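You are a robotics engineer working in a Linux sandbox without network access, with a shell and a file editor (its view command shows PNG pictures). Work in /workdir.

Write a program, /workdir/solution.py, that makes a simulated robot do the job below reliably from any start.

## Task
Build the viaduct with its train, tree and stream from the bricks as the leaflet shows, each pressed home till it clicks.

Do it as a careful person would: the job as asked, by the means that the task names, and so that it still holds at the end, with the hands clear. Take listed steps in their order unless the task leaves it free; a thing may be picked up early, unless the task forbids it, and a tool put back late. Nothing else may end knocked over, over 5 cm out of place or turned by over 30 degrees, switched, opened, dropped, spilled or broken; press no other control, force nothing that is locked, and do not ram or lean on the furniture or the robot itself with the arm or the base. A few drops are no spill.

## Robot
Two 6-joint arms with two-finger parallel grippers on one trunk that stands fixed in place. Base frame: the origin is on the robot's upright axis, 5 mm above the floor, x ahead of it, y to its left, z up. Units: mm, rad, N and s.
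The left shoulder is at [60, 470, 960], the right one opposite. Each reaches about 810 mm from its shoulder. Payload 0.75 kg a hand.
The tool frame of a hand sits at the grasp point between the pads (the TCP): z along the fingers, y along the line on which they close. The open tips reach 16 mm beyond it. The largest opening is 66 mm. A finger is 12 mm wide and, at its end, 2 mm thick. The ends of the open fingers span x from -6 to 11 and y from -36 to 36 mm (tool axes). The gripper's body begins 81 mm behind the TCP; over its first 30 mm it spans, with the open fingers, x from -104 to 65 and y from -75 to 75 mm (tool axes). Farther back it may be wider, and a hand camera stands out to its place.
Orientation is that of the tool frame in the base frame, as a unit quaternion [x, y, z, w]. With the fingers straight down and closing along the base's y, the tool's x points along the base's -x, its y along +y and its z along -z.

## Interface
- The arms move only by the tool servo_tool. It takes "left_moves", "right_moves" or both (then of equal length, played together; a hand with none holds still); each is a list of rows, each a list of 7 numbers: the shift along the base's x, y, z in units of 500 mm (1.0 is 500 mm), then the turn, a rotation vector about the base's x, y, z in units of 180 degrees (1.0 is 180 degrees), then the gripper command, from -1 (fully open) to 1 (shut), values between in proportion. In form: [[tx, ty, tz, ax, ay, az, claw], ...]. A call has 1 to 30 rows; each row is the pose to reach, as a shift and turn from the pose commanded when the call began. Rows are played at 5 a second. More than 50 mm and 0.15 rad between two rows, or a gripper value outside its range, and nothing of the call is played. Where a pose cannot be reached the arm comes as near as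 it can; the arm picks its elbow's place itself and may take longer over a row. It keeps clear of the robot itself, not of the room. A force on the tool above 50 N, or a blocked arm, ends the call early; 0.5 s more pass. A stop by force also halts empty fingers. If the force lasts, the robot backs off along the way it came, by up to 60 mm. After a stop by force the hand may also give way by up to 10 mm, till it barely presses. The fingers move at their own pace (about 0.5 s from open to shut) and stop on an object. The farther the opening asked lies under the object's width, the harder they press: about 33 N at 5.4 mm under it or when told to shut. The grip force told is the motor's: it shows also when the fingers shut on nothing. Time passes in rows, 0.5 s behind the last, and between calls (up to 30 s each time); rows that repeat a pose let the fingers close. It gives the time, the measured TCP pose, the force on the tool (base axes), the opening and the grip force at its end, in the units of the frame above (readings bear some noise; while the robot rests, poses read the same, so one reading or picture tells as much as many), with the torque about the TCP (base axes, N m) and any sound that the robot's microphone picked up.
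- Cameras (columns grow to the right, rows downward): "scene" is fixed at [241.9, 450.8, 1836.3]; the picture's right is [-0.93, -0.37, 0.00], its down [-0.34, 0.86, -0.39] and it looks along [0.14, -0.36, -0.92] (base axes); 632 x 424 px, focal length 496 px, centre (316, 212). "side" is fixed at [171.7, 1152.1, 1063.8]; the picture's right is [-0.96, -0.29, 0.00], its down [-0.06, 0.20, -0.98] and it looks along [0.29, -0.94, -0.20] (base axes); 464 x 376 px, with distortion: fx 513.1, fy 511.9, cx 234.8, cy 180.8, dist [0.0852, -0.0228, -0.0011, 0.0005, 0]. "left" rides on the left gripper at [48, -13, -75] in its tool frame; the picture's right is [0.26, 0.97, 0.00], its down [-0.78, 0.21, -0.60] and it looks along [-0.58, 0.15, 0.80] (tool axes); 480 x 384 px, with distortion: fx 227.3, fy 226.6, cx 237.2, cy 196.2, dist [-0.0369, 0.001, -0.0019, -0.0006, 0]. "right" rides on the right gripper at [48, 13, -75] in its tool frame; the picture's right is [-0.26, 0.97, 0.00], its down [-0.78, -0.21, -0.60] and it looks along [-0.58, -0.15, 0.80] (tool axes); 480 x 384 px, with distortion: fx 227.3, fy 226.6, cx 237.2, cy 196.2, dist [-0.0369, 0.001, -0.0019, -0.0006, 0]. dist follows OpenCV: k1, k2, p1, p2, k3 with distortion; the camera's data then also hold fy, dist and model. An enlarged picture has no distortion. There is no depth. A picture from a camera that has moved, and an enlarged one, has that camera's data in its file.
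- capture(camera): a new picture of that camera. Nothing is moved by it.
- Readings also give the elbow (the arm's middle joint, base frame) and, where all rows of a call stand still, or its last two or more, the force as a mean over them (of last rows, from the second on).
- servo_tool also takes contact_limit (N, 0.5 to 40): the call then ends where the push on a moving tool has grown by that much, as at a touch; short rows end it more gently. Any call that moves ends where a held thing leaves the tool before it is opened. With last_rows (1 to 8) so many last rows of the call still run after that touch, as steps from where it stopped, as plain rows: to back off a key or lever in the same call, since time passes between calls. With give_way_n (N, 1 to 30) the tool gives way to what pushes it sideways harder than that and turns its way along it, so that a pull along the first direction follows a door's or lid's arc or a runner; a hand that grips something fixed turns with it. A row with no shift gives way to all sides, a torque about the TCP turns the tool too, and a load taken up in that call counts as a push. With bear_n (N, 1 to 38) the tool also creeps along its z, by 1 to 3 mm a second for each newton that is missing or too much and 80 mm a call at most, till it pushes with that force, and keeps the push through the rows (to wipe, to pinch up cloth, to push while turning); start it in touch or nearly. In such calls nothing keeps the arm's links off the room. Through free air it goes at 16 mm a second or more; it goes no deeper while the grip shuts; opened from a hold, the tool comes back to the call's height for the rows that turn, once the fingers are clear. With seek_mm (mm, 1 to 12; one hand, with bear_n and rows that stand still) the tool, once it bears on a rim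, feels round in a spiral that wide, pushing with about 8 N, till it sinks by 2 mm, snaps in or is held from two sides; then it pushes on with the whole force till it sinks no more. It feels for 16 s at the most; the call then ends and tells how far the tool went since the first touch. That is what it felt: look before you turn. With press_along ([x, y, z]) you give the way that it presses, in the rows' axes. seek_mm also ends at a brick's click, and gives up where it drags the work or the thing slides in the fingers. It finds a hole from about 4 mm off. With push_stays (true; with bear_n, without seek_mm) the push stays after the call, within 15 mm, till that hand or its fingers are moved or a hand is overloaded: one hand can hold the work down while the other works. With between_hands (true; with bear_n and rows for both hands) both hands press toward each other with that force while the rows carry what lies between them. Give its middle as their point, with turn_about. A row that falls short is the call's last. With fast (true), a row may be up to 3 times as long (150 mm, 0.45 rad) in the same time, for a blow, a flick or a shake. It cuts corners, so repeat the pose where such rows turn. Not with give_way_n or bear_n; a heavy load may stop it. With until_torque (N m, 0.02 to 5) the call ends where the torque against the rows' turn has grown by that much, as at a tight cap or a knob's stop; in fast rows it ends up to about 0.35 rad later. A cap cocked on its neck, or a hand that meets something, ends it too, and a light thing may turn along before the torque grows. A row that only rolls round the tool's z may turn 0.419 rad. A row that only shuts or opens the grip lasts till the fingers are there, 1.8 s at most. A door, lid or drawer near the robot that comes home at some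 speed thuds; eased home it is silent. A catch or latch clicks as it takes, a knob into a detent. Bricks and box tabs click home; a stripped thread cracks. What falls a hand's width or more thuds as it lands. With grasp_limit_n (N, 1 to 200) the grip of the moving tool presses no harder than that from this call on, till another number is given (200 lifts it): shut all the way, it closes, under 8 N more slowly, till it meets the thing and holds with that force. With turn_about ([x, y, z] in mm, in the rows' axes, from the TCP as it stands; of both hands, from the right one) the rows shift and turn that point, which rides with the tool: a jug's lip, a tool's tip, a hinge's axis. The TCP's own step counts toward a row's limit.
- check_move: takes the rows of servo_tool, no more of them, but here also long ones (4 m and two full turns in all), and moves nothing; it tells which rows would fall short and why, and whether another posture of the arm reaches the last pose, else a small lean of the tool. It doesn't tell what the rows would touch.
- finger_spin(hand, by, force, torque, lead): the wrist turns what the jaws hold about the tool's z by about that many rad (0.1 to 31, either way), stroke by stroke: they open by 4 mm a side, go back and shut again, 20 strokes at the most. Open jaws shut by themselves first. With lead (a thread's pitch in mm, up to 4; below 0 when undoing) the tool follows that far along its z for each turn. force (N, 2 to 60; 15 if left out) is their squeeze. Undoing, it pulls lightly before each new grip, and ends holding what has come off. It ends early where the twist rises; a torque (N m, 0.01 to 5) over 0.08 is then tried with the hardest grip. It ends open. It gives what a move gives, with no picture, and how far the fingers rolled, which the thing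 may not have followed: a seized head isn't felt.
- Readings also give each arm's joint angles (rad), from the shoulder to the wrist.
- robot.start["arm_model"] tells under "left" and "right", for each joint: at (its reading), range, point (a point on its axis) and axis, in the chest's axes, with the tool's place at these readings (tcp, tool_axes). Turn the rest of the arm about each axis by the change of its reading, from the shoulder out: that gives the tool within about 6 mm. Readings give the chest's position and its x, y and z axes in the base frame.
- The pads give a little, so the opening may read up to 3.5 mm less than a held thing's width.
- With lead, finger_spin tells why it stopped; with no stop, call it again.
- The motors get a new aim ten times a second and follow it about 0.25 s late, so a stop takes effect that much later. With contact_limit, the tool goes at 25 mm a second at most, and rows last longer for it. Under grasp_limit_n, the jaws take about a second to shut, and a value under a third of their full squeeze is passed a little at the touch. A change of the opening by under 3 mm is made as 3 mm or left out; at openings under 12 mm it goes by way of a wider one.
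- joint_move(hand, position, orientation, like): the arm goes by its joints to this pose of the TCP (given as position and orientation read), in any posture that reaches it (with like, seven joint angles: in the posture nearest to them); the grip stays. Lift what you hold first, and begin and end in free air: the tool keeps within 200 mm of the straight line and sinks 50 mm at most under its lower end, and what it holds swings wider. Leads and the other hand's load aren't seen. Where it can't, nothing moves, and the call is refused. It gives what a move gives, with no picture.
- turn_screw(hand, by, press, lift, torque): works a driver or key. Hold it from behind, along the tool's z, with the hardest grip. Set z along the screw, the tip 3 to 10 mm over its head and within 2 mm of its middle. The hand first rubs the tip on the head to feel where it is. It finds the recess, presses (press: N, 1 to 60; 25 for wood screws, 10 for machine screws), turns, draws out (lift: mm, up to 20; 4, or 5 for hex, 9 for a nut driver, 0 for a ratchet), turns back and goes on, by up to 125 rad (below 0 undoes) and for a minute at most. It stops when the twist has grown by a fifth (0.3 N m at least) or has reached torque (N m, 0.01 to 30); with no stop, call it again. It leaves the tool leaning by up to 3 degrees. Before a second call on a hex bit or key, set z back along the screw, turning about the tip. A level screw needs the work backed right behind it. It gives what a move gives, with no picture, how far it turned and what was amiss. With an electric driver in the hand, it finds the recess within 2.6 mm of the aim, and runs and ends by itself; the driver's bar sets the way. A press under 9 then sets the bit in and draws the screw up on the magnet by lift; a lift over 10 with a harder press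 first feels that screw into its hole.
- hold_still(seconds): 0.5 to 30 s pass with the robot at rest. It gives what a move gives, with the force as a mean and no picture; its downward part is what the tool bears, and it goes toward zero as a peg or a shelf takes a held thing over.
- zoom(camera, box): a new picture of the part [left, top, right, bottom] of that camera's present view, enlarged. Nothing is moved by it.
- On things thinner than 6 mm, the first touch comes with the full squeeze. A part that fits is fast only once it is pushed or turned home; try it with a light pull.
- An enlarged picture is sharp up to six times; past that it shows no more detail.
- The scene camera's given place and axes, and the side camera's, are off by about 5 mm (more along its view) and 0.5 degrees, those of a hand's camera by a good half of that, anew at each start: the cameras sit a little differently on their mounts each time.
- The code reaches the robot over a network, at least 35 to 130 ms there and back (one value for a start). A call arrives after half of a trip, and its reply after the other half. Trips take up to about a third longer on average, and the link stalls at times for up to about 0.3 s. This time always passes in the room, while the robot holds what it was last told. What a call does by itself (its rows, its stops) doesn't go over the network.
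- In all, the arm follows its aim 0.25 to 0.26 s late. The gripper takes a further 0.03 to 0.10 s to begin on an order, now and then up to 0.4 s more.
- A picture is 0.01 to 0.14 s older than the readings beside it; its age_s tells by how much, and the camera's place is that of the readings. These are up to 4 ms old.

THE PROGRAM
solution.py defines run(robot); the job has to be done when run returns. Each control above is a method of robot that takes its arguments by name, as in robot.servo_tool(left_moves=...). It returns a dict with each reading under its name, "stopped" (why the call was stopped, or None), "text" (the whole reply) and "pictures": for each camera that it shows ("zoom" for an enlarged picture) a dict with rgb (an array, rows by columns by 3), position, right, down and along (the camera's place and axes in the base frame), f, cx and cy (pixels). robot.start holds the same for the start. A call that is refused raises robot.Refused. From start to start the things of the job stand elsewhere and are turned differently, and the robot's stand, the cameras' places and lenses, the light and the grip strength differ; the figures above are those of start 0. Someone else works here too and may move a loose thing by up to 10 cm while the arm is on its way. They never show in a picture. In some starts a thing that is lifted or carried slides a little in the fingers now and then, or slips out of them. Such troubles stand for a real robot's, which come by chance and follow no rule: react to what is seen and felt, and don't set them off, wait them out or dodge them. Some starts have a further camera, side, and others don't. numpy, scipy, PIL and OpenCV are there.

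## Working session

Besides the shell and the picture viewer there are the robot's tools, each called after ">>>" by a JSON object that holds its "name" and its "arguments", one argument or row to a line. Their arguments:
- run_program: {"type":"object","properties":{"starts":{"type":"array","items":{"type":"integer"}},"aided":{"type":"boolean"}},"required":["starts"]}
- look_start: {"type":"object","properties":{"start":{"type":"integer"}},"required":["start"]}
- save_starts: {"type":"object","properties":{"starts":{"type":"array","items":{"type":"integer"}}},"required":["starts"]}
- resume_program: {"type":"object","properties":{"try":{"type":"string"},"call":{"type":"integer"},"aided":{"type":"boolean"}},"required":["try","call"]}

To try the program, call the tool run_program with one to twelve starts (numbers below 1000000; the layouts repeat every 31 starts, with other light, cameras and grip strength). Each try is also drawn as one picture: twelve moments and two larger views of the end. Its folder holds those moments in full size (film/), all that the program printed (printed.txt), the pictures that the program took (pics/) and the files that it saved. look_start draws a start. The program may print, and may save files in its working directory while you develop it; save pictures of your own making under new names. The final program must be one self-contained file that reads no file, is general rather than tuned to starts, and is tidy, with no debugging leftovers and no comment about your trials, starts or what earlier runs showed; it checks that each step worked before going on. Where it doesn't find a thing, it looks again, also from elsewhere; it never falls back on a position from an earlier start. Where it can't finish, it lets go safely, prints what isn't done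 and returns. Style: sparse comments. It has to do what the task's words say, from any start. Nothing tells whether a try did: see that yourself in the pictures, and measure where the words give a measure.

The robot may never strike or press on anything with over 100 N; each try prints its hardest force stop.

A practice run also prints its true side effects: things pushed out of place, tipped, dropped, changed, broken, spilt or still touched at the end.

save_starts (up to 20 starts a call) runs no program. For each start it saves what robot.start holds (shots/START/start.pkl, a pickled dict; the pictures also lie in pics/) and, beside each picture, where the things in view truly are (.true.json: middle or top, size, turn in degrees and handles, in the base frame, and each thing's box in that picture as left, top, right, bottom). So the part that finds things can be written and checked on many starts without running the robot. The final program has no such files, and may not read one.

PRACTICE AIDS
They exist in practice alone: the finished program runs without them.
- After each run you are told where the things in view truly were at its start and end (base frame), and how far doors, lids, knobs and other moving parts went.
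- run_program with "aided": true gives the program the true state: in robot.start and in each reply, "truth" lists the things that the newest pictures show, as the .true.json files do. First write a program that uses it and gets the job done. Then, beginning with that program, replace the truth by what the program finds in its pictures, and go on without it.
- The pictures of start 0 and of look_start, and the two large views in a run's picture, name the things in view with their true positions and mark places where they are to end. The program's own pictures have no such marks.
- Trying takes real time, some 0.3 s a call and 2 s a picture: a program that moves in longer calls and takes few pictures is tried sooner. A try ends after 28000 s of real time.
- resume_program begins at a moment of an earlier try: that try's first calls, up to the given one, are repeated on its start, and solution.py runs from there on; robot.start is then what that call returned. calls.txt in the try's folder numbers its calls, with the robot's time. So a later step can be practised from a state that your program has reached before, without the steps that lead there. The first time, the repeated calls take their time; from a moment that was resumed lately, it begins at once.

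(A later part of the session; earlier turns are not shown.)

```bash
cd /workdir; head -c 12000 runs/004_start3/printed.txt | cut -c1-420 | sed 's/ w 32.9 None//' | head -105; python3 -c "
import pickle,numpy as np,cv2
L=pickle.load(open('runs/004_start3/log.pkl','rb'))
print([round(l['dt'],1) for l in L])
P=[(i,l) for i,l in enumerate(L) if 'cam' in l]
print([(i,l['tag']) for i,l in P])
W=np.zeros((384*3,480*4,3),np.uint8)
for k,j in enumerate([0,1,2,3,4,5,6,13,17,18,-3,-2]):
    im=list(P[j][1]['r']['pictures'].values())[0]['rgb']; W[k//4*384:k//4*384+im.shape[0],k%4*480:k%4*480+im.shape[1]]=im
cv2.imwrite('pics/m.png',W[...,::-1])
"
```

```text
time_s: 3.4
left_position: [370.3, 164.5, 905.5]
left_orientation: [0.704, 0.71, -0.009, -0.004]
left_contact_force: [0.7, -0.6, 2.3]
left_torque: [0.07, 0.16, 0.08]
left_gripper_width: 65.9
left_finger_force: 0.0
left_joint angles: [0.77, 0.356, 0.0, 1.611, 0.021, 1.187, -0.801]
left_elbow: [175.0, 359.0, 1221.0]
right_position: [375.2, -180.5, 980.2]
right_orientation: [-0.003, 1.0, -0.005, -0.006]
right_contact_force: [0.1, 0.5, -1.0]
right_torque: [0.05, 0.05, 0.0]
right_gripper_width: 65.9
right_finger_force: 0.1
right_joint angles: [0.744, 0.265, 0.0, 1.487, 0.0, 1.407, 0.737]
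right_elbow: [159.9, -378.0, 1234.0]
left joints allow a turn about the tool's z of: [2.094, -3.84]
chest position: [0.1, -0.0, 960.2]
chest axes: [[1.0, 0.0, 0.0], [0.0, 1.0, 0.0], [0.0, 0.0, 1.0]]
['stopped', 'text', 'time_s', 'left_position', 'left_orientation', 'left_contact_force', 'left_torque', 'left_gripper_width', 'left_finger_force', 'left_joint angles', 'left_elbow', 'right_position', 'right_orientation', 'right_contact_force', 'right_torque', 'right_gripper_width', 'right_finger_force', 'right_joint angles', 'right_elbow', "left joints allow a turn about the tool's z of", 'chest position', 'chest axe
 t 3.4 cmd [369. 164. 900.] off [1.3 0.5 5.5] rot [-0.41  1.05  0.49] F [ 0.7 -0.6  2.3] w 65.9 None
taken ['stopped', 'text', 'taken', 'truth', 'pictures']
0.92 times; it has an f, cx and cy of its own ['stopped', 'text', '0.92 times; it has an f, cx and cy of its own', 'truth', 'pictures']
 t 4.7 cmd [369. 164. 850.] off [1.4 0.7 5.1] rot [-0.41  1.05  0.49] F [ 2.1 -0.6  2. ] w 65.9 None
 t 6.0 cmd [369. 164. 810.] off [0.6 2.1 5.4] rot [-0.4   1.05  0.4 ] F [ 0.9 -0.8  1.9] w 65.9 None
 t 7.6 cmd [369. 164. 810.] off [-0.1  2.   4.6] rot [-0.57  1.05 -0.16] F [ 0.8 -0.8  3.3]
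step0 t 8.9 cmd [370.5 164.  810. ] off [-1.9  2.2  3. ] rot [-0.41  1.38 -0.32] F [-2.9  2.4  0.5]
step0 t 9.9 cmd [372. 164. 810.] off [-3.   2.6  2.1] rot [-0.32  1.3  -0.32] F [-3.2  4.6  0.3]
step0 t 10.8 cmd [373.5 164.  810. ] off [-2.8  3.   2. ] rot [-0.32  1.3  -0.16] F [-4.  4.  0.]
step0 t 12.0 cmd [375. 164. 810.] off [-3.8  3.3  2.2] rot [-0.24  1.38 -0.16] F [-4.3  4.2  0.4]
step0 t 13.0 cmd [376.5 164.  810. ] off [-4.1  3.1  1.6] rot [-0.24  1.38 -0.16] F [-3.9  3.7  0.2]
step0 t 14.0 cmd [378. 164. 810.] off [-3.7  2.9  1.7] rot [-0.24  1.38 -0.16] F [-4.3  4.   0.1]
step0 t 15.0 cmd [379.5 164.  810. ] off [-3.9  2.7  2. ] rot [-0.24  1.38 -0.16] F [-3.6  3.9  0.4]
step0 t 16.0 cmd [381. 164. 810.] off [-3.9  2.9  1.8] rot [-0.24  1.38 -0.16] F [-4.3  3.7  0.5]
step0 t 17.0 cmd [382.5 164.  810. ] off [-4.   2.9  1.9] rot [-0.24  1.38 -0.16] F [-3.8  3.3  0.5]
step0 t 18.0 cmd [384. 164. 810.] off [-3.9  2.9  1.7] rot [-0.24  1.38 -0.16] F [-4.3  3.8  0.1]
step0 t 19.1 cmd [382.5 164.  810. ] off [-2.3  2.9  1.7] rot [-0.24  1.38 -0.16] F [-2.8  3.2  0.3]
step0 t 20.0 cmd [381. 164. 810.] off [-0.8  2.8  1.7] rot [-0.24  1.38 -0.16] F [-1.2  2.1 -0.5]
step0 t 21.0 cmd [379.5 164.  810. ] off [0.3 2.5 1.8] rot [-0.24  1.38 -0.16] F [ 1.8 -1.2  0.2]
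step0 t 22.0 cmd [378. 164. 810.] off [-0.4  2.8  0.7] rot [-0.16  1.62 -0.16] F [ 2.9 -2.6  1.3]
step0 t 23.0 cmd [376.5 164.  810. ] off [-0.7  2.3 -0.1] rot [-0.08  1.54 -0.16] F [ 3.2 -2.8 -0.4]
step0 t 23.9 cmd [375. 164. 810.] off [-1.5  3.2 -2.4] rot [ 0.08  1.86 -0.16] F [ 3.8 -3.6 -1.1]
step0 t 24.9 cmd [373.5 164.  810. ] off [-1.1  3.7 -3. ] rot [ 0.16  1.94 -0.16] F [ 2.9 -3.4 -0.9]
step0 t 25.9 cmd [372. 164. 810.] off [-1.6  3.5 -3.9] rot [ 0.24  2.03 -0.16] F [ 4.5 -3.6 -2.2]
step0 t 26.9 cmd [370.5 164.  810. ] off [-1.5  4.6 -5. ] rot [ 0.41  2.19 -0.16] F [ 4.4 -4.4 -1.6]
step0 t 27.9 cmd [369. 164. 810.] off [-1.6  4.2 -4.8] rot [ 0.41  2.19 -0.16] F [ 5.3 -4.1 -2.2]
step1 t 28.9 cmd [369.  165.5 810. ] off [-1.9  3.2 -5.3] rot [ 0.41  2.19 -0.16] F [ 4.9 -3.9 -2.9]
step1 t 29.9 cmd [369. 167. 810.] off [-2.7  2.4 -5.8] rot [ 0.32  2.11 -0.16] F [ 5.  -3.3 -1.4]
step1 t 30.9 cmd [369.  168.5 810. ] off [-2.9  1.8 -5. ] rot [ 0.32  2.11 -0.32] F [ 4.4 -4.1 -2.2]
step1 t 31.9 cmd [369. 170. 810.] off [-2.9  0.9 -5.2] rot [ 0.32  2.11 -0.32] F [ 4.5 -4.7 -2.4]
step1 t 32.8 cmd [369.  171.5 810. ] off [-3.7  1.7 -5. ] rot [ 0.32  2.11 -0.16] F [ 4.5 -4.4 -2.2]
step1 t 33.8 cmd [369. 173. 810.] off [-3.4  1.9 -5.3] rot [ 0.32  2.11 -0.16] F [ 4.2 -5.  -2.8]
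step1 t 34.9 cmd [369.  174.5 810. ] off [-3.   2.3 -5. ] rot [ 0.32  2.11 -0.16] F [ 4.4 -5.1 -1.6]
step1 t 35.8 cmd [369. 176. 810.] off [-3.3  1.5 -5.1] rot [ 0.32  2.11 -0.16] F [ 4.2 -5.5 -2.6]
step1 t 36.8 cmd [369.  177.5 810. ] off [-2.6  2.  -4.9] rot [ 0.32  2.11 -0.16] F [ 4.3 -4.  -2.9]
step1 t 37.8 cmd [369. 179. 810.] off [-2.1  2.4 -4.6] rot [ 0.32  2.11 -0.16] F [ 4.7 -4.7 -1.4]
step1 t 38.9 cmd [369.  177.5 810. ] off [-2.   3.9 -4.8] rot [ 0.32  2.11 -0.16] F [ 4.5 -4.  -2. ]
step1 t 39.8 cmd [369. 176. 810.] off [-2.4  5.  -4.8] rot [ 0.32  2.11 -0.16] F [ 2.1 -1.2 -3.1]
step1 t 40.8 cmd [369.  174.5 810. ] off [-3.3  5.5 -4.8] rot [ 0.32  2.11 -0.16] F [-0.1  0.9 -2.6]
step1 t 41.8 cmd [369. 173. 810.] off [-3.2  5.4 -4.1] rot [ 0.24  2.03 -0.16] F [-2.6  1.7 -2.4]
step1 t 42.8 cmd [369.  171.5 810. ] off [-3.   5.1 -3.3] rot [ 0.24  1.86 -0.16] F [-1.4  2.7 -1.8]
step1 t 43.7 cmd [369. 170. 810.] off [-2.8  4.4 -1.6] rot [ 0.    1.62 -0.16] F [-2.3  2.8 -1. ]
step1 t 44.7 cmd [369.  168.5 810. ] off [-2.5  5.4 -1.1] rot [ 0.    1.62 -0.16] F [-2.9  2.5 -0.4]
step1 t 45.7 cmd [369. 167. 810.] off [-2.3  4.6  0. ] rot [-0.08  1.54 -0.16] F [-3.1  2.6 -1. ]
step1 t 46.7 cmd [369.  165.5 810. ] off [-2.6  5.3  0.4] rot [-0.24  1.54 -0.16] F [-3.6  3.5 -0.6]
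step1 t 47.7 cmd [369. 164. 810.] off [-2.6  4.6  1.4] rot [-0.32  1.46 -0.16] F [-3.   3.8  0.1]
step2 t 48.7 cmd [369.  164.  811.5] off [-1.9  4.1  1.3] rot [-0.32  1.46 -0.16] F [-3.3  2.9 -0.3]
step2 t 49.7 cmd [369. 164. 813.] off [-2.4  4.5 -0.1] rot [-0.16  1.62 -0.16] F [-2.8  3.6 -0.5]
step2 t 50.7 cmd [369.  164.  814.5] off [-2.6  4.5 -1. ] rot [-0.08  1.7  -0.16] F [-3.   2.5 -1. ]
step2 t 51.7 cmd [369. 164. 816.] off [-3.   4.9 -2.5] rot [ 0.16  1.78 -0.16] F [-2.7  2.2 -1.1]
step2 t 52.6 cmd [369.  164.  817.5] off [-3.   4.9 -3.4] rot [ 0.24  1.86 -0.16] F [-2.   1.4 -1.2]
step2 t 53.6 cmd [369. 164. 819.] off [-3.2  5.1 -4.8] rot [ 0.16  1.94 -0.16] F [-1.7  1.9 -1.3]
step2 t 54.6 cmd [369.  164.  820.5] off [-3.9  5.1 -6.2] rot [ 0.32  2.11 -0.16] F [-0.5  1.5 -2.4]
step2 t 55.6 cmd [369. 164. 822.] off [-4.   5.2 -7.3] rot [ 0.41  2.19 -0.16] F [-0.2  1.7 -2.4]
step2 t 56.6 cmd [369.  164.  823.5] off [-4.1  5.7 -8.4] rot [ 0.65  2.27 -0.16] F [-0.6 -0.7 -3. ]
step2 t 57.7 cmd [369. 164. 825.] off [-4.4  5.7 -8.4] rot [ 0.65  2.43 -0.16] F [-1.   0.9 -3.2]
step2 t 58.8 cmd [369.  164.  823.5] off [-4.4  5.6 -6.8] rot [ 0.65  2.43 -0.16] F [ 1.3 -1.1 -2.9]
step2 t 59.7 cmd [369. 164. 822.] off [-4.3  5.6 -5.3] rot [ 0.65  2.43 -0.16] F [ 2.8 -1.1 -2.2]
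step2 t 60.7 cmd [369.  164.  820.5] off [-3.7  5.1 -4. ] rot [ 0.41  2.19 -0.16] F [ 0.5 -0.9  0.2]
step2 t 61.7 cmd [369. 164. 819.] off [-3.4  4.9 -2.5] rot [ 0.49  2.11 -0.16] F [ 0.3  0.5 -0.5]
step2 t 62.7 cmd [369.  164.  817.5] off [-2.6  3.8 -0.9] rot [ 0.16  1.94 -0.16] F [ 0.4 -0.1  0.2]
step2 t 63.6 cmd [369. 164. 816.] off [-2.1  3.1  0.6] rot [ 0.    1.62 -0.16] F [-0.1  0.7  0.5]
step2 t 64.6 cmd [369.  164.  814.5] off [-1.7  2.8  2.1] rot [-0.08  1.54 -0.16] F [-0.9  0.3  0.4]
step2 t 65.6 cmd [369. 164. 813.] off [-0.7  2.4  3.4] rot [-0.32  1.3  -0.16] F [ 0.  -0.8  1.5]
step2 t 66.6 cmd [369.  164.  811.5] off [-0.3  2.   4.9] rot [-0.49  1.13 -0.16] F [ 1.3 -0.9  1.3]
step2 t 67.5 cmd [369. 164. 810.] off [0.1 1.6 6.2] rot [-0.57  1.05 -0.16] F [ 1.6 -1.1  1.4]
 t 71.0 cmd [369. 164. 850.] off [-3.7  4.8 -7.6] rot [0.57 0.57 0.11] F [ 0.4 -1.1 -3.3]
 t 73.2 cmd [369. 164. 850.] off [-4.7  3.1 -5.8] rot [0.23 1.15 0.44] F [ 0.2 -0.6 -2.9]
 t 76.7 cmd [369. 164. 850.] off [-2.7  3.   1.5] rot [0.59 1.86 0.28] F [-2.1  4.   0.4]
 t 79.0 cmd [369. 164. 850.] off [-0.7  3.4  2.1] rot [1.49 1.6  0.8 ] F [-4.   3.8  0.4]
 t 82.4 cmd [369. 164. 850.] off [-2.1  0.7 -4.8] rot [ 0.29  2.16 -0.79] F [ 4.7 -3.8 -1.8]
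 t 84.6 cmd [369. 164. 850.] off [-2.2  1.8  2. ] rot [-0.37  1.66  0.38] F [-4.1  5.4 -0.2]
 t 88.2 cmd [369. 164. 850.] off [ 0.2  2.7 -4.1] rot [ 0.63  0.4  -0.21] F [ 3.2 -4.7 -1.5]
 t 91.7 cmd [369. 164. 850.] off [-2.1  3.   2. ] rot [ 1.78 -0.32 -0.16] F [-3.5  4.2 -0.2]
 t 98.6 cmd [361. 150. 800.] off [-1.3  4.2  3.3] rot [-0.16  1.62  0.32] F [-2.8  2.8 -0.1] w 0.0 None
press t 99.8 cmd [361. 150. 797.] off [-1.4  4.1  4.1] rot [-0.16  1.62  0.32] F [-1.5  1.6  1.8] w 0.0 None
press t 101.0 cmd [361. 150. 794.] off [-1.2  3.9  4.7] rot [-0.    1.62  0.32] F [-1.9  1.8  2.5] w 0.0 None
press t 102.2 cmd [361. 150. 791.] off [-1.   3.7  4.1] rot [-0.16  1.62  0.32] F [-1.5  1.7  1.2] w 0.0 None
press t 103.5 cmd [361. 150. 788.] off [-0.3  3.2  4. ] rot [-0.24  1.38  0.32] F [-0.3  1.   2.4] w 0.0 None
press t 104.7 cmd [361. 150. 785.] off [-0.1  2.8  5.5] rot [-0.24  1.38  0.16] F [-0.4  0.3  1.2] w 0.0 None
press t 105.9 cmd [361. 150. 782.] off [-0.1  2.6  5.5] rot [-0.24  1.38  0.16] F [-0.3  0.2  0.7] w 0.0 None
press t 107.2 cmd [361. 150. 779.] off [0.6 1.8 6.3] rot [-0.49  1.13  0.16] F [ 0.7 -0.3  1.7] w 0.0 None
press t 108.3 cmd [361. 150. 776.] off [0.9 1.7 5.9] rot [-0.49  1.13  0.16] F [ 1.2 -0.5  2.2] w 0.0 None
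press t 109.5 cmd [361. 150. 773.] off [0.7 1.9 5.3] rot [-0.49  1.13  0.32] F [ 1.8 -0.8  2.4] w 0.0 None
[2.6, 0.6, 0.5, 1.0, 0.6, 1.0, 0.7, 1.1, 0.6, 0.4, 0.5, 0.8, 0.8, 0.8, 0.9, 0.9, 0.7, 0.8, 0.8, 0.8, 0.8, 0.8, 0.9, 0.7, 0.8, 0.9, 0.9, 0.9, 1.1, 0.9, 0.8, 0.8, 0.5, 0.9, 0.8, 1.1, 0.8, 0.8, 0.8, 0.8, 0.8, 1.1, 0.9, 0.7, 0.8, 0.8, 0.8, 0.7, 2.9, 0.8, 0.8, 0.8, 0.8, 0.8, 0.8, 0.8, 0.7, 0.8, 0.8, 0.7, 0.8, 1.0, 0.7, 0.7, 0.8, 0.6, 0.8, 1.0, 0.8, 0.8, 0.9, 0.8, 0.7, 1.1, 0.8, 0.8, 0.6, 2.8, 0.8, 2.0, 0.6, 2.9, 0.8, 1.7, 0.6, 3.0, 1.1, 1.7, 0.6, 3.2, 0.8, 2.9, 0.7, 2.7, 3.3, 0.6, 1.2, 1.0, 1.3, 0.6, 1.1, 1.0, 0.9, 0.5, 0.9, 1.1, 1.0, 0.5, 1.0, 1.0, 4.5, 1.3, 7.0, 7.7, 6.1, 0.6, 4.1, 4.0, 5.0, 0.7, 0.8, 0.7, 3.4, 0.5]
[(1, 'a'), (2, 'az'), (4, 'a'), (6, 'a'), (8, 'a'), (9, 'az'), (10, ''), (21, 'a'), (32, 'a'), (43, 'a'), (54, 'a'), (65, 'a'), (76, 'a'), (78, 'a'), (80, 'a'), (82, 'a'), (84, 'a'), (86, 'a'), (88, 'a'), (90, 'a'), (92, 'a'), (95, 'a'), (99, 'p'), (103, 'p'), (107, 'p'), (111, 'p'), (115, 'p'), (119, 'p'), (120, 'p'), (121, ''), (123, 'a')]
```

View /workdir/pics/m.png

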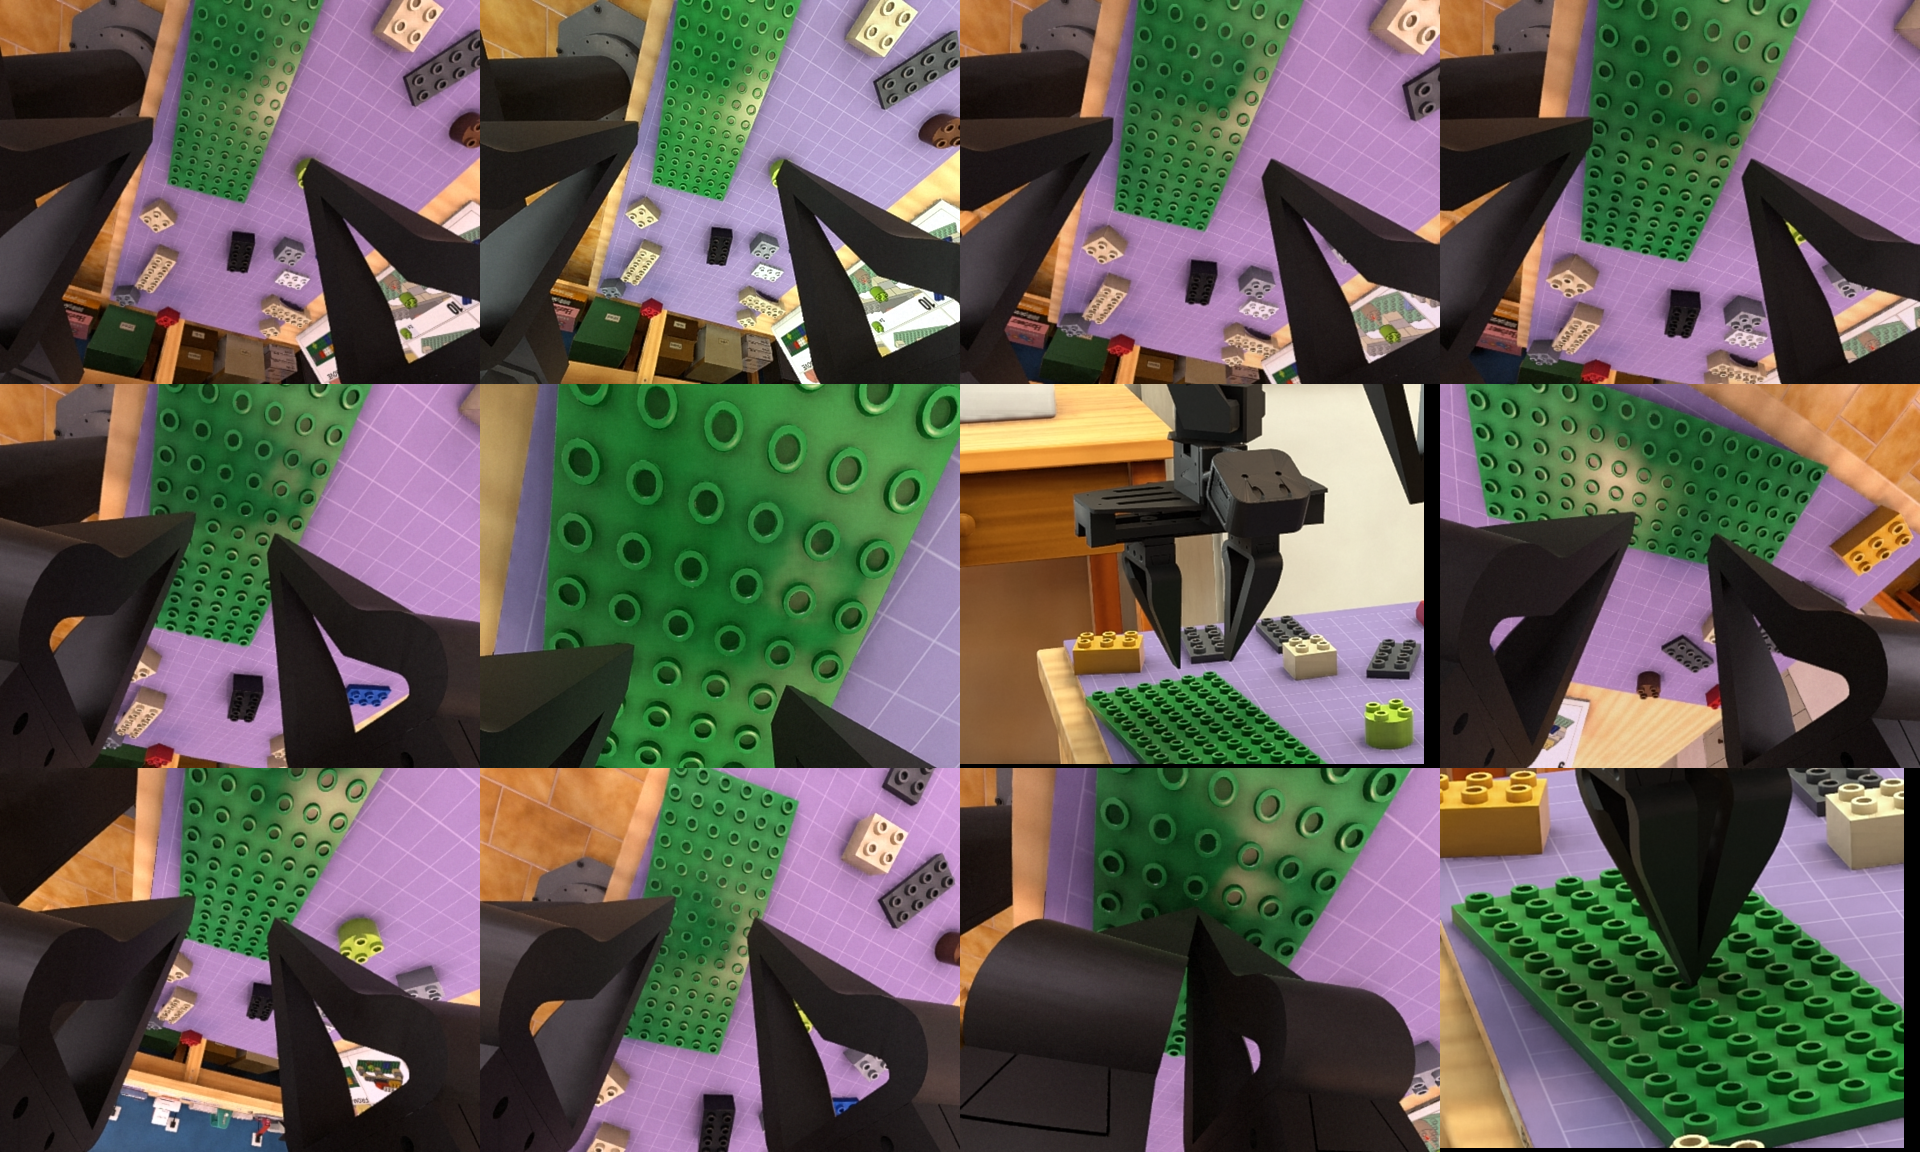

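```bash
cd /workdir; cat > dev/kin0.py <<'E'
import numpy as np
from scipy.spatial.transform import Rotation as Rot
import cv2
def rot(v): return cv2.Rodrigues(np.asarray(v,float))[0]
def rotvec(R): return Rot.from_matrix(R).as_rotvec()
J6=[0,1,3,4,5,6]
class Kin:
    def __init__(s,m,chest=(0,0,960)):
        s.at=np.array(m['at'])[J6]; s.pt=np.array(m['point'])[J6]+chest; ax=np.array(m['axis'])[J6]; s.ax=ax/np.linalg.norm(ax,axis=1)[:,None]
        s.tcp=np.array(m['tcp'])+chest; s.R0=Rot.from_matrix(np.array(m['tool_axes']).T).as_matrix()
    def fk(s,q,jac=False):
        R=np.eye(3); t=np.zeros(3); A=[];P=[]
        for a,p,d in zip(s.ax,s.pt,q-s.at):
            A.append(R@a); P.append(R@p+t)
            r=rot(a*d); t=t+R@(p-r@p); R=R@r
        p=R@s.tcp+t
        if jac:
            A=np.array(A); return p,R@s.R0,np.r_[np.cross(A,p-np.array(P)).T,A.T]
        return p,R@s.R0
    def ik(s,p,R,q):
        q=q.copy()
        for _ in range(20):
            a,B,J=s.fk(q,True); q+=np.linalg.solve(J,np.r_[p-a,rotvec(R@B.T)])
        return q
E
cat > /tmp/a.py <<'E'
import sys; sys.path.insert(0,'dev')
from kin0 import *
import pickle
np.set_printoptions(suppress=True,linewidth=200)
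S=pickle.load(open('shots/3/start.pkl','rb')); K=Kin(S['arm_model']['left'])
L=pickle.load(open('runs/004_start3/log.pkl','rb'))
pq=None
for i,l in enumerate(L):
    if 'cam' in l: continue
    r=l['r']; q=np.array(r['left_joint angles'])[J6]
    p,R=K.fk(q)
    qr=K.ik(np.array(r['left_position']),Rot.from_quat(r['left_orientation']).as_matrix(),q)
    qc=K.ik(l['cp'],l['cR'],q)
    if pq is None: pq=q
    if i<33 or i>65: print(i,'dq',((q-pq)*1000).round(0),'err',((q-qc)*1000).round(0),'fk',(p-r['left_position']).round(1),r['chest position'])
    pq=q
im=L[9]['r']['pictures']['zoom']['rgb']
im2=L[121]['r']['pictures']['zoom']['rgb']
cv2.imwrite('pics/m.png',cv2.resize(np.hstack([im[:376],im2])[...,::-1],None,fx=2,fy=2,interpolation=cv2.INTER_CUBIC))
E
python3 /tmp/a.py
```

```text
0 dq [0. 0. 0. 0. 0. 0.] err [-11.   0. -18.  22.  30. -10.] fk [-1.   0.1 -0.6] [0.1, -0.0, 960.2]
3 dq [   0.   73.   66.    0. -143.   -4.] err [-11.  -3. -15.  22.  26. -14.] fk [-0.5 -0.4  0.2] [0.1, -0.0, 960.2]
5 dq [   0.   68.   40.    0. -109.   -3.] err [-11. -10.  -5.  22.  22. -17.] fk [-0.5 -0.7  0.2] [0.1, -0.0, 960.2]
7 dq [  0.   0.   4.   3.  -3. -12.] err [-11. -10.  -1.  25.  19. -29.] fk [-0.8 -0.3  0.1] [0.1, -0.0, 960.2]
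11 dq [-2.  4.  0.  0.  0. -2.] err [-10.  -9.   4.  25.  17. -29.] fk [-0.3  0.6 -0. ] [0.1, -0.0, 960.2]
12 dq [-2.  3. -2.  0.  0. -2.] err [-10.  -9.   7.  25.  15. -29.] fk [0.2 0.6 0. ] [0.1, -0.0, 960.2]
13 dq [-2.  4. -5.  0.  2. -3.] err [ -9.  -7.   7.  25.  14. -29.] fk [-0.3  0.1 -0.4] [0.1, -0.0, 960.2]
14 dq [-1.  0. -2.  0.  1.  0.] err [ -8. -10.  10.  25.  13. -27.] fk [-0.1 -0.2 -0.1] [0.1, -0.0, 960.2]
15 dq [-2.  3. -5.  0.  0. -2.] err [ -8. -10.  10.  25.  10. -26.] fk [ 0.4 -0.4  0.3] [0.1, -0.0, 960.2]
16 dq [-4.  4. -7.  0.  6. -4.] err [ -9.  -9.   9.  25.  14. -28.] fk [0.3 0.4 0.2] [0.1, -0.0, 960.2]
17 dq [-1.  3. -5.  0.  3. -1.] err [ -8.  -9.   9.  25.  15. -27.] fk [-0.1  0.3 -0.2] [0.1, -0.0, 960.2]
18 dq [-2.  2. -6.  0.  2. -2.] err [ -8.  -9.   8.  25.  14. -26.] fk [ 0.2 -0.3  0.5] [0.1, -0.0, 960.2]
19 dq [-4.  4. -5.  0.  2. -2.] err [ -9.  -8.   8.  25.  14. -26.] fk [ 0.7  0.3 -0.1] [0.1, -0.0, 960.2]
20 dq [-1.  1. -3.  0.  1. -2.] err [ -8. -10.  11.  25.  12. -26.] fk [-0.1  0.1  0.3] [0.1, -0.0, 960.2]
22 dq [0. 0. 0. 0. 0. 0.] err [-10.  -7.   5.  25.  15. -28.] fk [-0.2  0.1  0.3] [0.1, -0.0, 960.2]
23 dq [ 0.  0. -2.  0.  0.  0.] err [-13.  -4.  -2.  25.  17. -30.] fk [ 0.4 -0.3  0.8] [0.1, -0.0, 960.2]
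24 dq [1. 0. 0. 0. 0. 2.] err [-14.  -2.  -7.  25.  20. -31.] fk [ 0.5 -0.3  0.7] [0.1, -0.0, 960.2]
25 dq [2. 2. 5. 0. 0. 2.] err [-14.   3.  -7.  25.  22. -31.] fk [ 0.5  0.2 -0.3] [0.1, -0.0, 960.2]
26 dq [ 5.  0.  4.  0. -1.  3.] err [-12.   6.  -9.  25.  23. -30.] fk [-0.2  0.1 -0.4] [0.1, -0.0, 960.2]
27 dq [ 2.  0.  8.  0. -4.  2.] err [-12.   9.  -6.  25.  22. -31.] fk [-0.1  0.1 -0. ] [0.1, -0.0, 960.2]
28 dq [ 0.  0.  4.  0. -2.  2.] err [-14.  12.  -7.  25.  22. -31.] fk [ 0.2  0.4 -0.3] [0.1, -0.0, 960.2]
29 dq [4. 0. 3. 0. 0. 2.] err [-13.  14.  -9.  25.  25. -32.] fk [ 0.1  0.1 -0.1] [0.1, -0.0, 960.2]
30 dq [ 1. -2.  6.  0. -3.  1.] err [-14.  15.  -8.  25.  24. -33.] fk [ 0.2 -0.3  0.4] [0.1, -0.0, 960.2]
31 dq [ 2. -1.  5.  0.  0.  2.] err [-15.  17.  -8.  25.  26. -33.] fk [-0.1  0.7 -0.5] [0.1, -0.0, 960.2]
66 dq [0. 0. 0. 0. 2. 0.] err [-13.  13.   3.  25.  21. -29.] fk [0.2 0.5 0.4] [0.1, -0.0, 960.2]
67 dq [ 0.  2.  0.  0. -2.  0.] err [-13.  13.   2.  25.  23. -29.] fk [ 0.2  0.4 -0.5] [0.1, -0.0, 960.2]
68 dq [ 0.  0.  0.  0. -4.  0.] err [-13.  10.   1.  25.  23. -29.] fk [ 0.1  0.3 -0.3] [0.1, -0.0, 960.2]
69 dq [ 0.  0.  0.  0. -1.  0.] err [-13.   7.   0.  25.  26. -29.] fk [-0.   0.4 -0.3] [0.1, -0.0, 960.2]
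70 dq [ 0.  0.  0.  0. -7.  0.] err [-13.   4.  -1.  25.  23. -29.] fk [ 0.2  0.5 -0.4] [0.1, -0.0, 960.2]
71 dq [ 0.  0.  0.  0. -4.  0.] err [-13.   1.  -2.  25.  23. -29.] fk [ 0.3  0.7 -0.5] [0.1, -0.0, 960.2]
72 dq [ 0.  0.  0.  0. -3.  0.] err [-13.  -2.  -3.  25.  24. -29.] fk [ 0.3  0.6 -0.5] [0.1, -0.0, 960.2]
73 dq [ 0.  0.  0.  0. -6.  0.] err [-13.  -5.  -4.  25.  21. -29.] fk [ 0.2  0.2 -0.3] [0.1, -0.0, 960.2]
74 dq [ 0.  0.  0.  0. -3.  0.] err [-13.  -8.  -4.  25.  22. -29.] fk [ 0.2  0.2 -0.3] [0.1, -0.0, 960.2]
75 dq [ 0.  0.  0.  0. -4.  0.] err [-13. -11.  -5.  25.  22. -29.] fk [ 0.4  0.  -0.1] [0.1, -0.0, 960.2]
77 dq [  10.  -60.   -3.  -22.   70. 1598.] err [ -2.   4.  22.   1. -13.  -1.] fk [ 0.1 -0.2  0.4] [0.1, -0.0, 960.2]
79 dq [  -1.    0.   -5.   12.    9. -788.] err [-3.  4. 17. 14. -4. -4.] fk [-0.   0.3 -0.1] [0.1, -0.0, 960.2]
81 dq [   -4.     0.   -30.     2.    44. -1577.] err [ -8.   4. -13.  17.  41. -11.] fk [0.2 0.  0.3] [0.1, -0.0, 960.2]
83 dq [   4.    6.   -9.  -16.   10. -766.] err [ -4.  10. -22.   1.  51.   8.] fk [-0.7  0.  -0.6] [0.1, -0.0, 960.2]
85 dq [-129.  -86.  218.  436. -300. 1124.] err [ -8.  22. -18.  17.  40. -23.] fk [-0.5 -0.3  0.3] [0.1, -0.0, 960.2]
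87 dq [ 223.  239. -445. -635.  625.  595.] err [-10.  -4.  -1.  25.  15. -17.] fk [-0.1  0.2 -0.1] [0.1, -0.0, 960.2]
89 dq [  61. -265.  515. -372. -716. 1978.] err [ -5.   8.   3.   1.  -2. -10.] fk [ 0.2  0.2 -0.3] [0.1, -0.0, 960.2]
91 dq [-141.   99. -267.  543.  363. 1030.] err [ 11.  -3.  -2. -29.  23.  24.] fk [-0.3 -0.1 -0.2] [0.1, -0.0, 960.2]
93 dq [   -9.     0.     4.    23.   -22. -1589.] err [ 2. -3.  3. -6.  0.  6.] fk [ 0.   0.3 -0.2] [0.1, -0.0, 960.2]
94 dq [   21.   102.    12.    29.   -96. -1563.] err [-13.  -8.   1.  25.  24. -23.] fk [-0.2 -0.  -0.1] [0.1, -0.0, 960.2]
96 dq [ 0.  5.  0.  0. -4. -2.] err [-13.  -9.  -0.  25.  28. -25.] fk [-0.1  0.1 -0.1] [0.1, -0.0, 960.2]
97 dq [ 0.  5.  0.  2. -5.  0.] err [-13. -10.  -1.  27.  30. -25.] fk [-0.4 -0.1  0.1] [0.1, -0.0, 960.2]
98 dq [ 0.  9.  0.  0. -9.  0.] err [-13.  -7.  -2.  27.  29. -25.] fk [-0.3 -0.1 -0.2] [0.1, -0.0, 960.2]
100 dq [  0.   5.   0.   0. -10.   0.] err [-13.  -9.  -3.  27.  26. -25.] fk [-0.2 -0.4  0.6] [0.1, -0.0, 960.2]
101 dq [ 0.  5.  0.  0. -6. -2.] err [-13. -10.  -4.  27.  27. -27.] fk [-0.1 -0.3 -0.1] [0.1, -0.0, 960.2]
102 dq [ 0.  7.  0.  0. -7.  0.] err [-13. -10.  -5.  27.  27. -27.] fk [ 0.  -0.2 -0.1] [0.1, -0.0, 960.2]
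104 dq [ 0.  4.  0.  0. -8.  0.] err [-13. -12.  -6.  27.  26. -27.] fk [-0.  -0.   0.3] [0.1, -0.0, 960.2]
105 dq [ 0.  8.  0.  0. -9.  0.] err [-13. -11.  -6.  27.  25. -27.] fk [-0.  -0.2  0.2] [0.1, -0.0, 960.2]
106 dq [ 0.  7.  2.  0. -7.  0.] err [-13. -10.  -5.  27.  25. -27.] fk [-0.3  0.1  0.2] [0.1, -0.0, 960.2]
108 dq [ 0.  7.  0.  0. -5.  0.] err [-13. -10.  -5.  27.  27. -27.] fk [-0.1  0.   0.4] [0.1, -0.0, 960.2]
109 dq [ 0.  7.  0.  0. -7.  0.] err [-13.  -9.  -5.  27.  27. -27.] fk [-0.3  0.7 -0.5] [0.1, -0.0, 960.2]
110 dq [ 0.  2.  0.  2. -4.  0.] err [-13. -14.  -5.  29.  29. -27.] fk [-0.4  0.6 -0.5] [-0.0, -0.0, 960.2]
112 dq [ 0.  0.  0.  0. -5. -2.] err [-13. -21.  -5.  29.  31. -29.] fk [-0.5  0.5 -0.4] [-0.1, -0.0, 960.2]
113 dq [ 0.  0.  0.  0. -5.  0.] err [-13. -28.  -5.  29.  33. -29.] fk [-0.3  0.3 -0.3] [-0.1, -0.0, 960.2]
114 dq [ 0.  0.  0.  0. -5.  0.] err [-13. -35.  -5.  29.  35. -29.] fk [-0.3  0.6 -0.3] [-0.2, -0.0, 960.2]
116 dq [ 0.  0.  0.  0. -6.  0.] err [-13. -42.  -5.  29.  36. -29.] fk [-0.4  0.4 -0.4] [-0.3, -0.0, 960.2]
117 dq [ 0.  0.  0.  0. -5.  0.] err [-13. -49.  -5.  29.  37. -29.] fk [-0.2  0.4 -0.3] [-0.3, -0.0, 960.2]
118 dq [ 0.  0. -2.  0. -7.  0.] err [-13. -56.  -6.  29.  37. -29.] fk [-0.1  0.2  0.1] [-0.3, -0.0, 960.2]
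122 dq [   0. -138.  -35.    0.  239.    2.] err [-13.  19.   1.  29.  20. -27.] fk [ 0.   0.1 -0.3] [0.1, -0.0, 960.2]Traceback (most recent call last):
  File "/tmp/a.py", line 19, in <module>
    cv2.imwrite('pics/m.png',cv2.resize(np.hstack([im[:376],im2])[...,::-1],None,fx=2,fy=2,interpolation=cv2.INTER_CUBIC))
                                        ~~~~~~~~~^^^^^^^^^^^^^^^^
    return _nx.concatenate(arrs, 1, dtype=dtype, casting=casting)
           ~~~~~~~~~~~~~~~^^^^^^^^^^^^^^^^^^^^^^^^^^^^^^^^^^^^^^^
ValueError: all the input array dimensions except for the concatenation axis must match exactly, but along dimension 0, the array at index 0 has size 376 and the array at index 1 has size 380
```

View /workdir/pics/m.png

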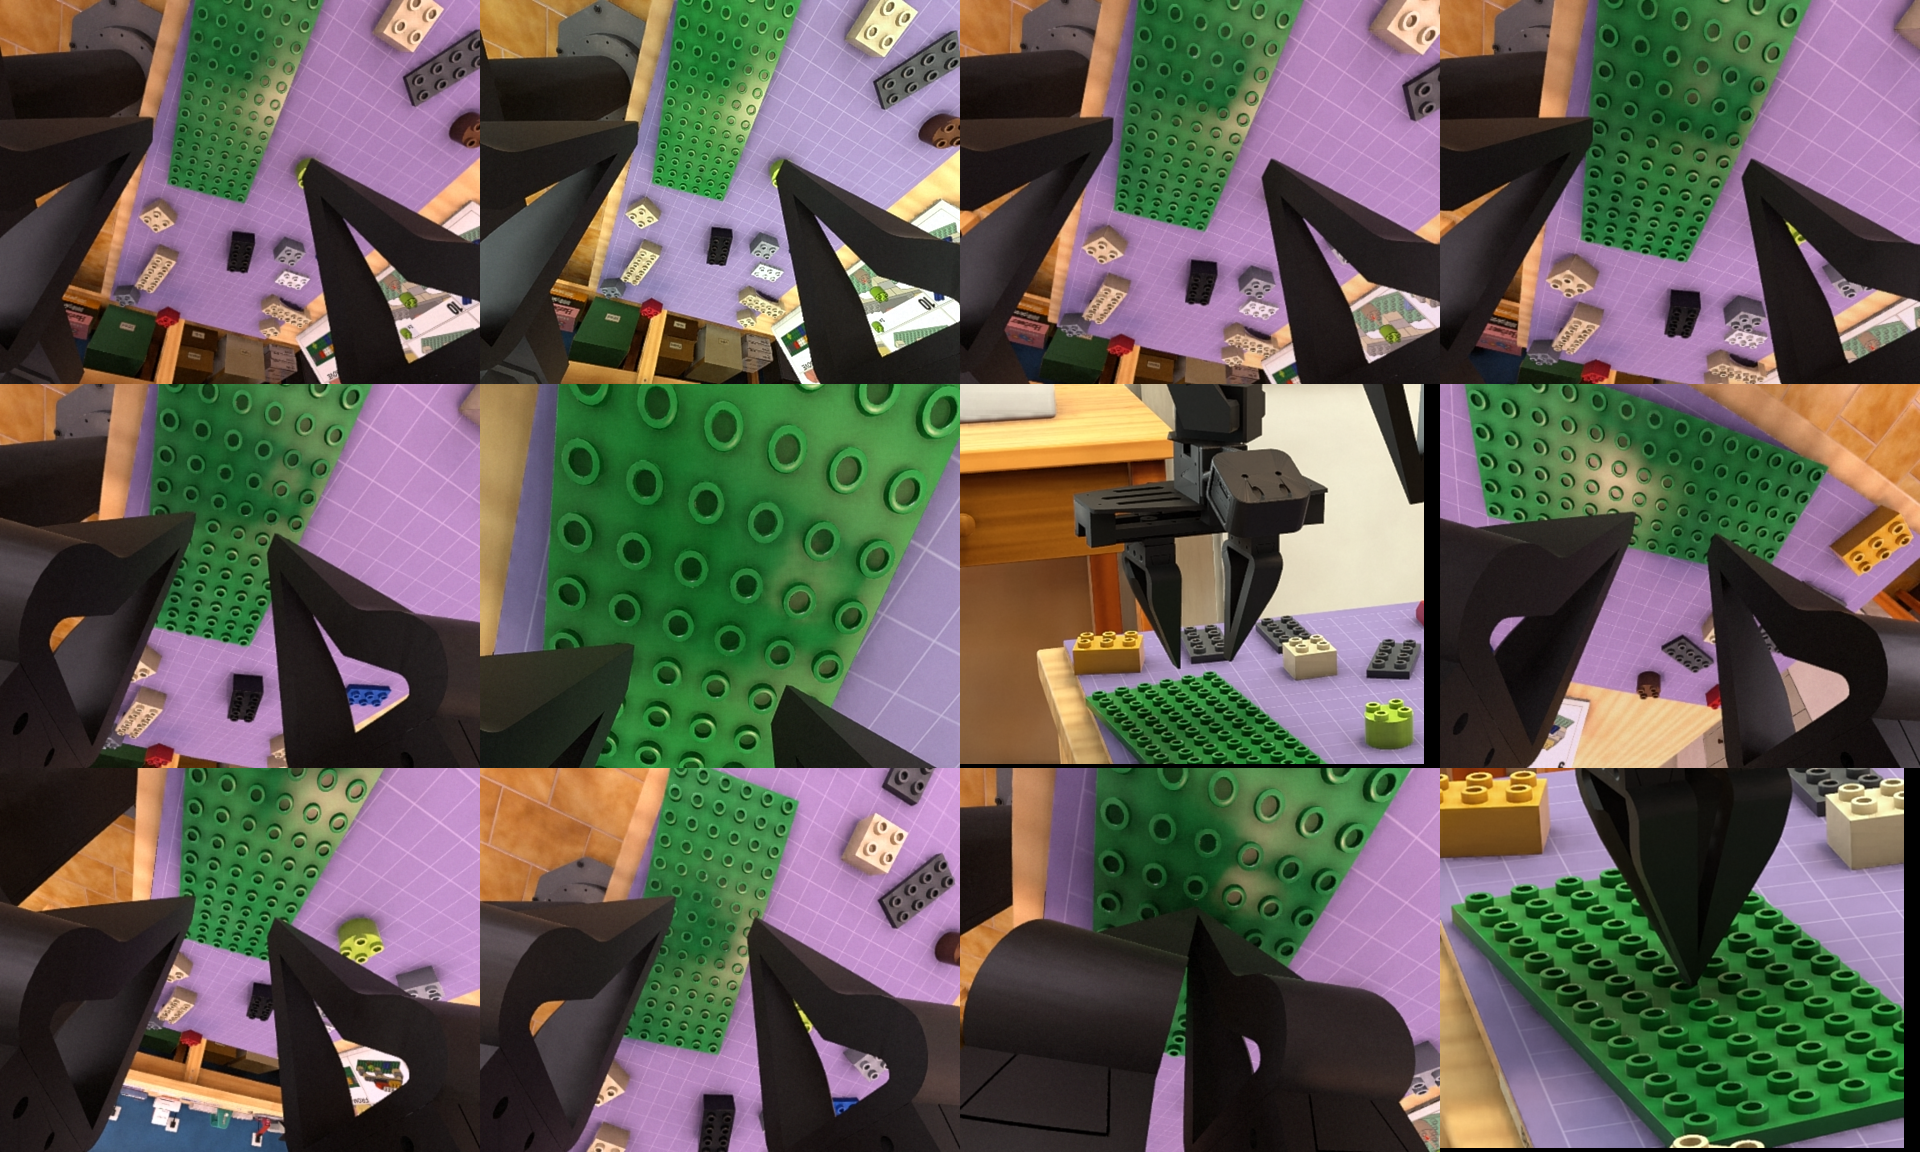

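```bash
cd /workdir; cat > dev/vis0.py <<'E'
import numpy as np, cv2
from scipy import ndimage
from kin0 import *
def pose(R=None,p=(0,0,0)):
    T=np.eye(4); T[:3,3]=p
    if R is not None: T[:3,:3]=R
    return T
def inv(T): return pose(T[:3,:3].T,-T[:3,:3].T@T[:3,3])
def ap(T,P): return P@T[:3,:3].T+T[:3,3]
def flat(x,y,z,yaw): return pose(rot([0,0,yaw]),[x,y,z])
class View:
    def __init__(s,p):
        s.rgb=p['rgb']; s.K=np.array([[p['f'],0,p['cx']-0.5],[0,p.get('fy',p['f']),p['cy']-0.5],[0,0,1]])
        if 'dist' in p: s.rgb=cv2.undistort(s.rgb,s.K,np.array(p['dist']))
        s.T=pose(Rot.from_matrix(np.c_[p['right'],p['down'],p['along']]).as_matrix(),p['position'])
        s.im=np.log(s.rgb.astype(np.float32)+15)
    def px(s,Pc):
        return Pc[...,:2]/Pc[...,2:]*np.diag(s.K)[:2]+s.K[:2,2]
    def rect(s,M,z,lo,hi,res,im=None):
        A=np.array([[res,0,lo[0]],[0,res,lo[1]],[0,0,z],[0,0,1]])
        H=s.K@M[:3]@A
        size=(int((hi[0]-lo[0])/res),int((hi[1]-lo[1])/res))
        return cv2.warpPerspective(s.im if im is None else im,H,size,flags=cv2.INTER_LINEAR|cv2.WARP_INVERSE_MAP,borderMode=cv2.BORDER_REPLICATE if im is None else 0)
RO,RI=4.7,3.1
def ring_map(im,res):
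    im=cv2.GaussianBlur(im,(0,0),0.7)
    gx=cv2.Sobel(im,cv2.CV_32F,1,0,scale=1/8/res); gy=cv2.Sobel(im,cv2.CV_32F,0,1,scale=1/8/res)
    c=(gx*gx-gy*gy).sum(2); s=(2*gx*gy).sum(2); m=(gx*gx+gy*gy).sum(2)
    n=np.sqrt(m+1e-6)*(np.sqrt(m)*0.5+cv2.GaussianBlur(np.sqrt(m),(0,0),2/res)*0.5+0.05)
    c/=n; s/=n
    k=int(6/res); y,x=np.mgrid[-k:k+1,-k:k+1]*res; r=np.hypot(x,y); th=np.arctan2(y,x)
    w=sum(a*np.exp(-0.5*((r-q)/0.3)**2)/q for q,a in ((RO,1),(RI,1))); w/=w.sum()
    return cv2.filter2D(c,-1,w*np.cos(2*th))+cv2.filter2D(s,-1,w*np.sin(2*th))
E
cat > /tmp/a.py <<'E'
import sys; sys.path.insert(0,'dev')
from vis0 import *
import pickle,time
L=pickle.load(open('runs/004_start3/log.pkl','rb'))
B=flat(369,164,745,-np.pi/2)
o=[]
for i in (2,9,78):
    v=View(list(L[i]['r']['pictures'].values())[0]); M=inv(v.T)@B
    lo,hi=(-130,-65),(130,65); res=0.33
    t=time.time();m=ring_map(v.rect(M,10.6,lo,hi,res),res);print(time.time()-t,m.max())
    o.append(np.hstack([v.rect(M,10.6,lo,hi,res,v.rgb),np.repeat(np.clip(m*255,0,255).astype(np.uint8)[...,None],3,2)]))
cv2.imwrite('pics/m.png',np.vstack(o)[...,::-1])
E
python3 /tmp/a.py
```

```text
0.06826210021972656 1.042499
0.05058860778808594 1.093262
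0.04628181457519531 1.0895364
```

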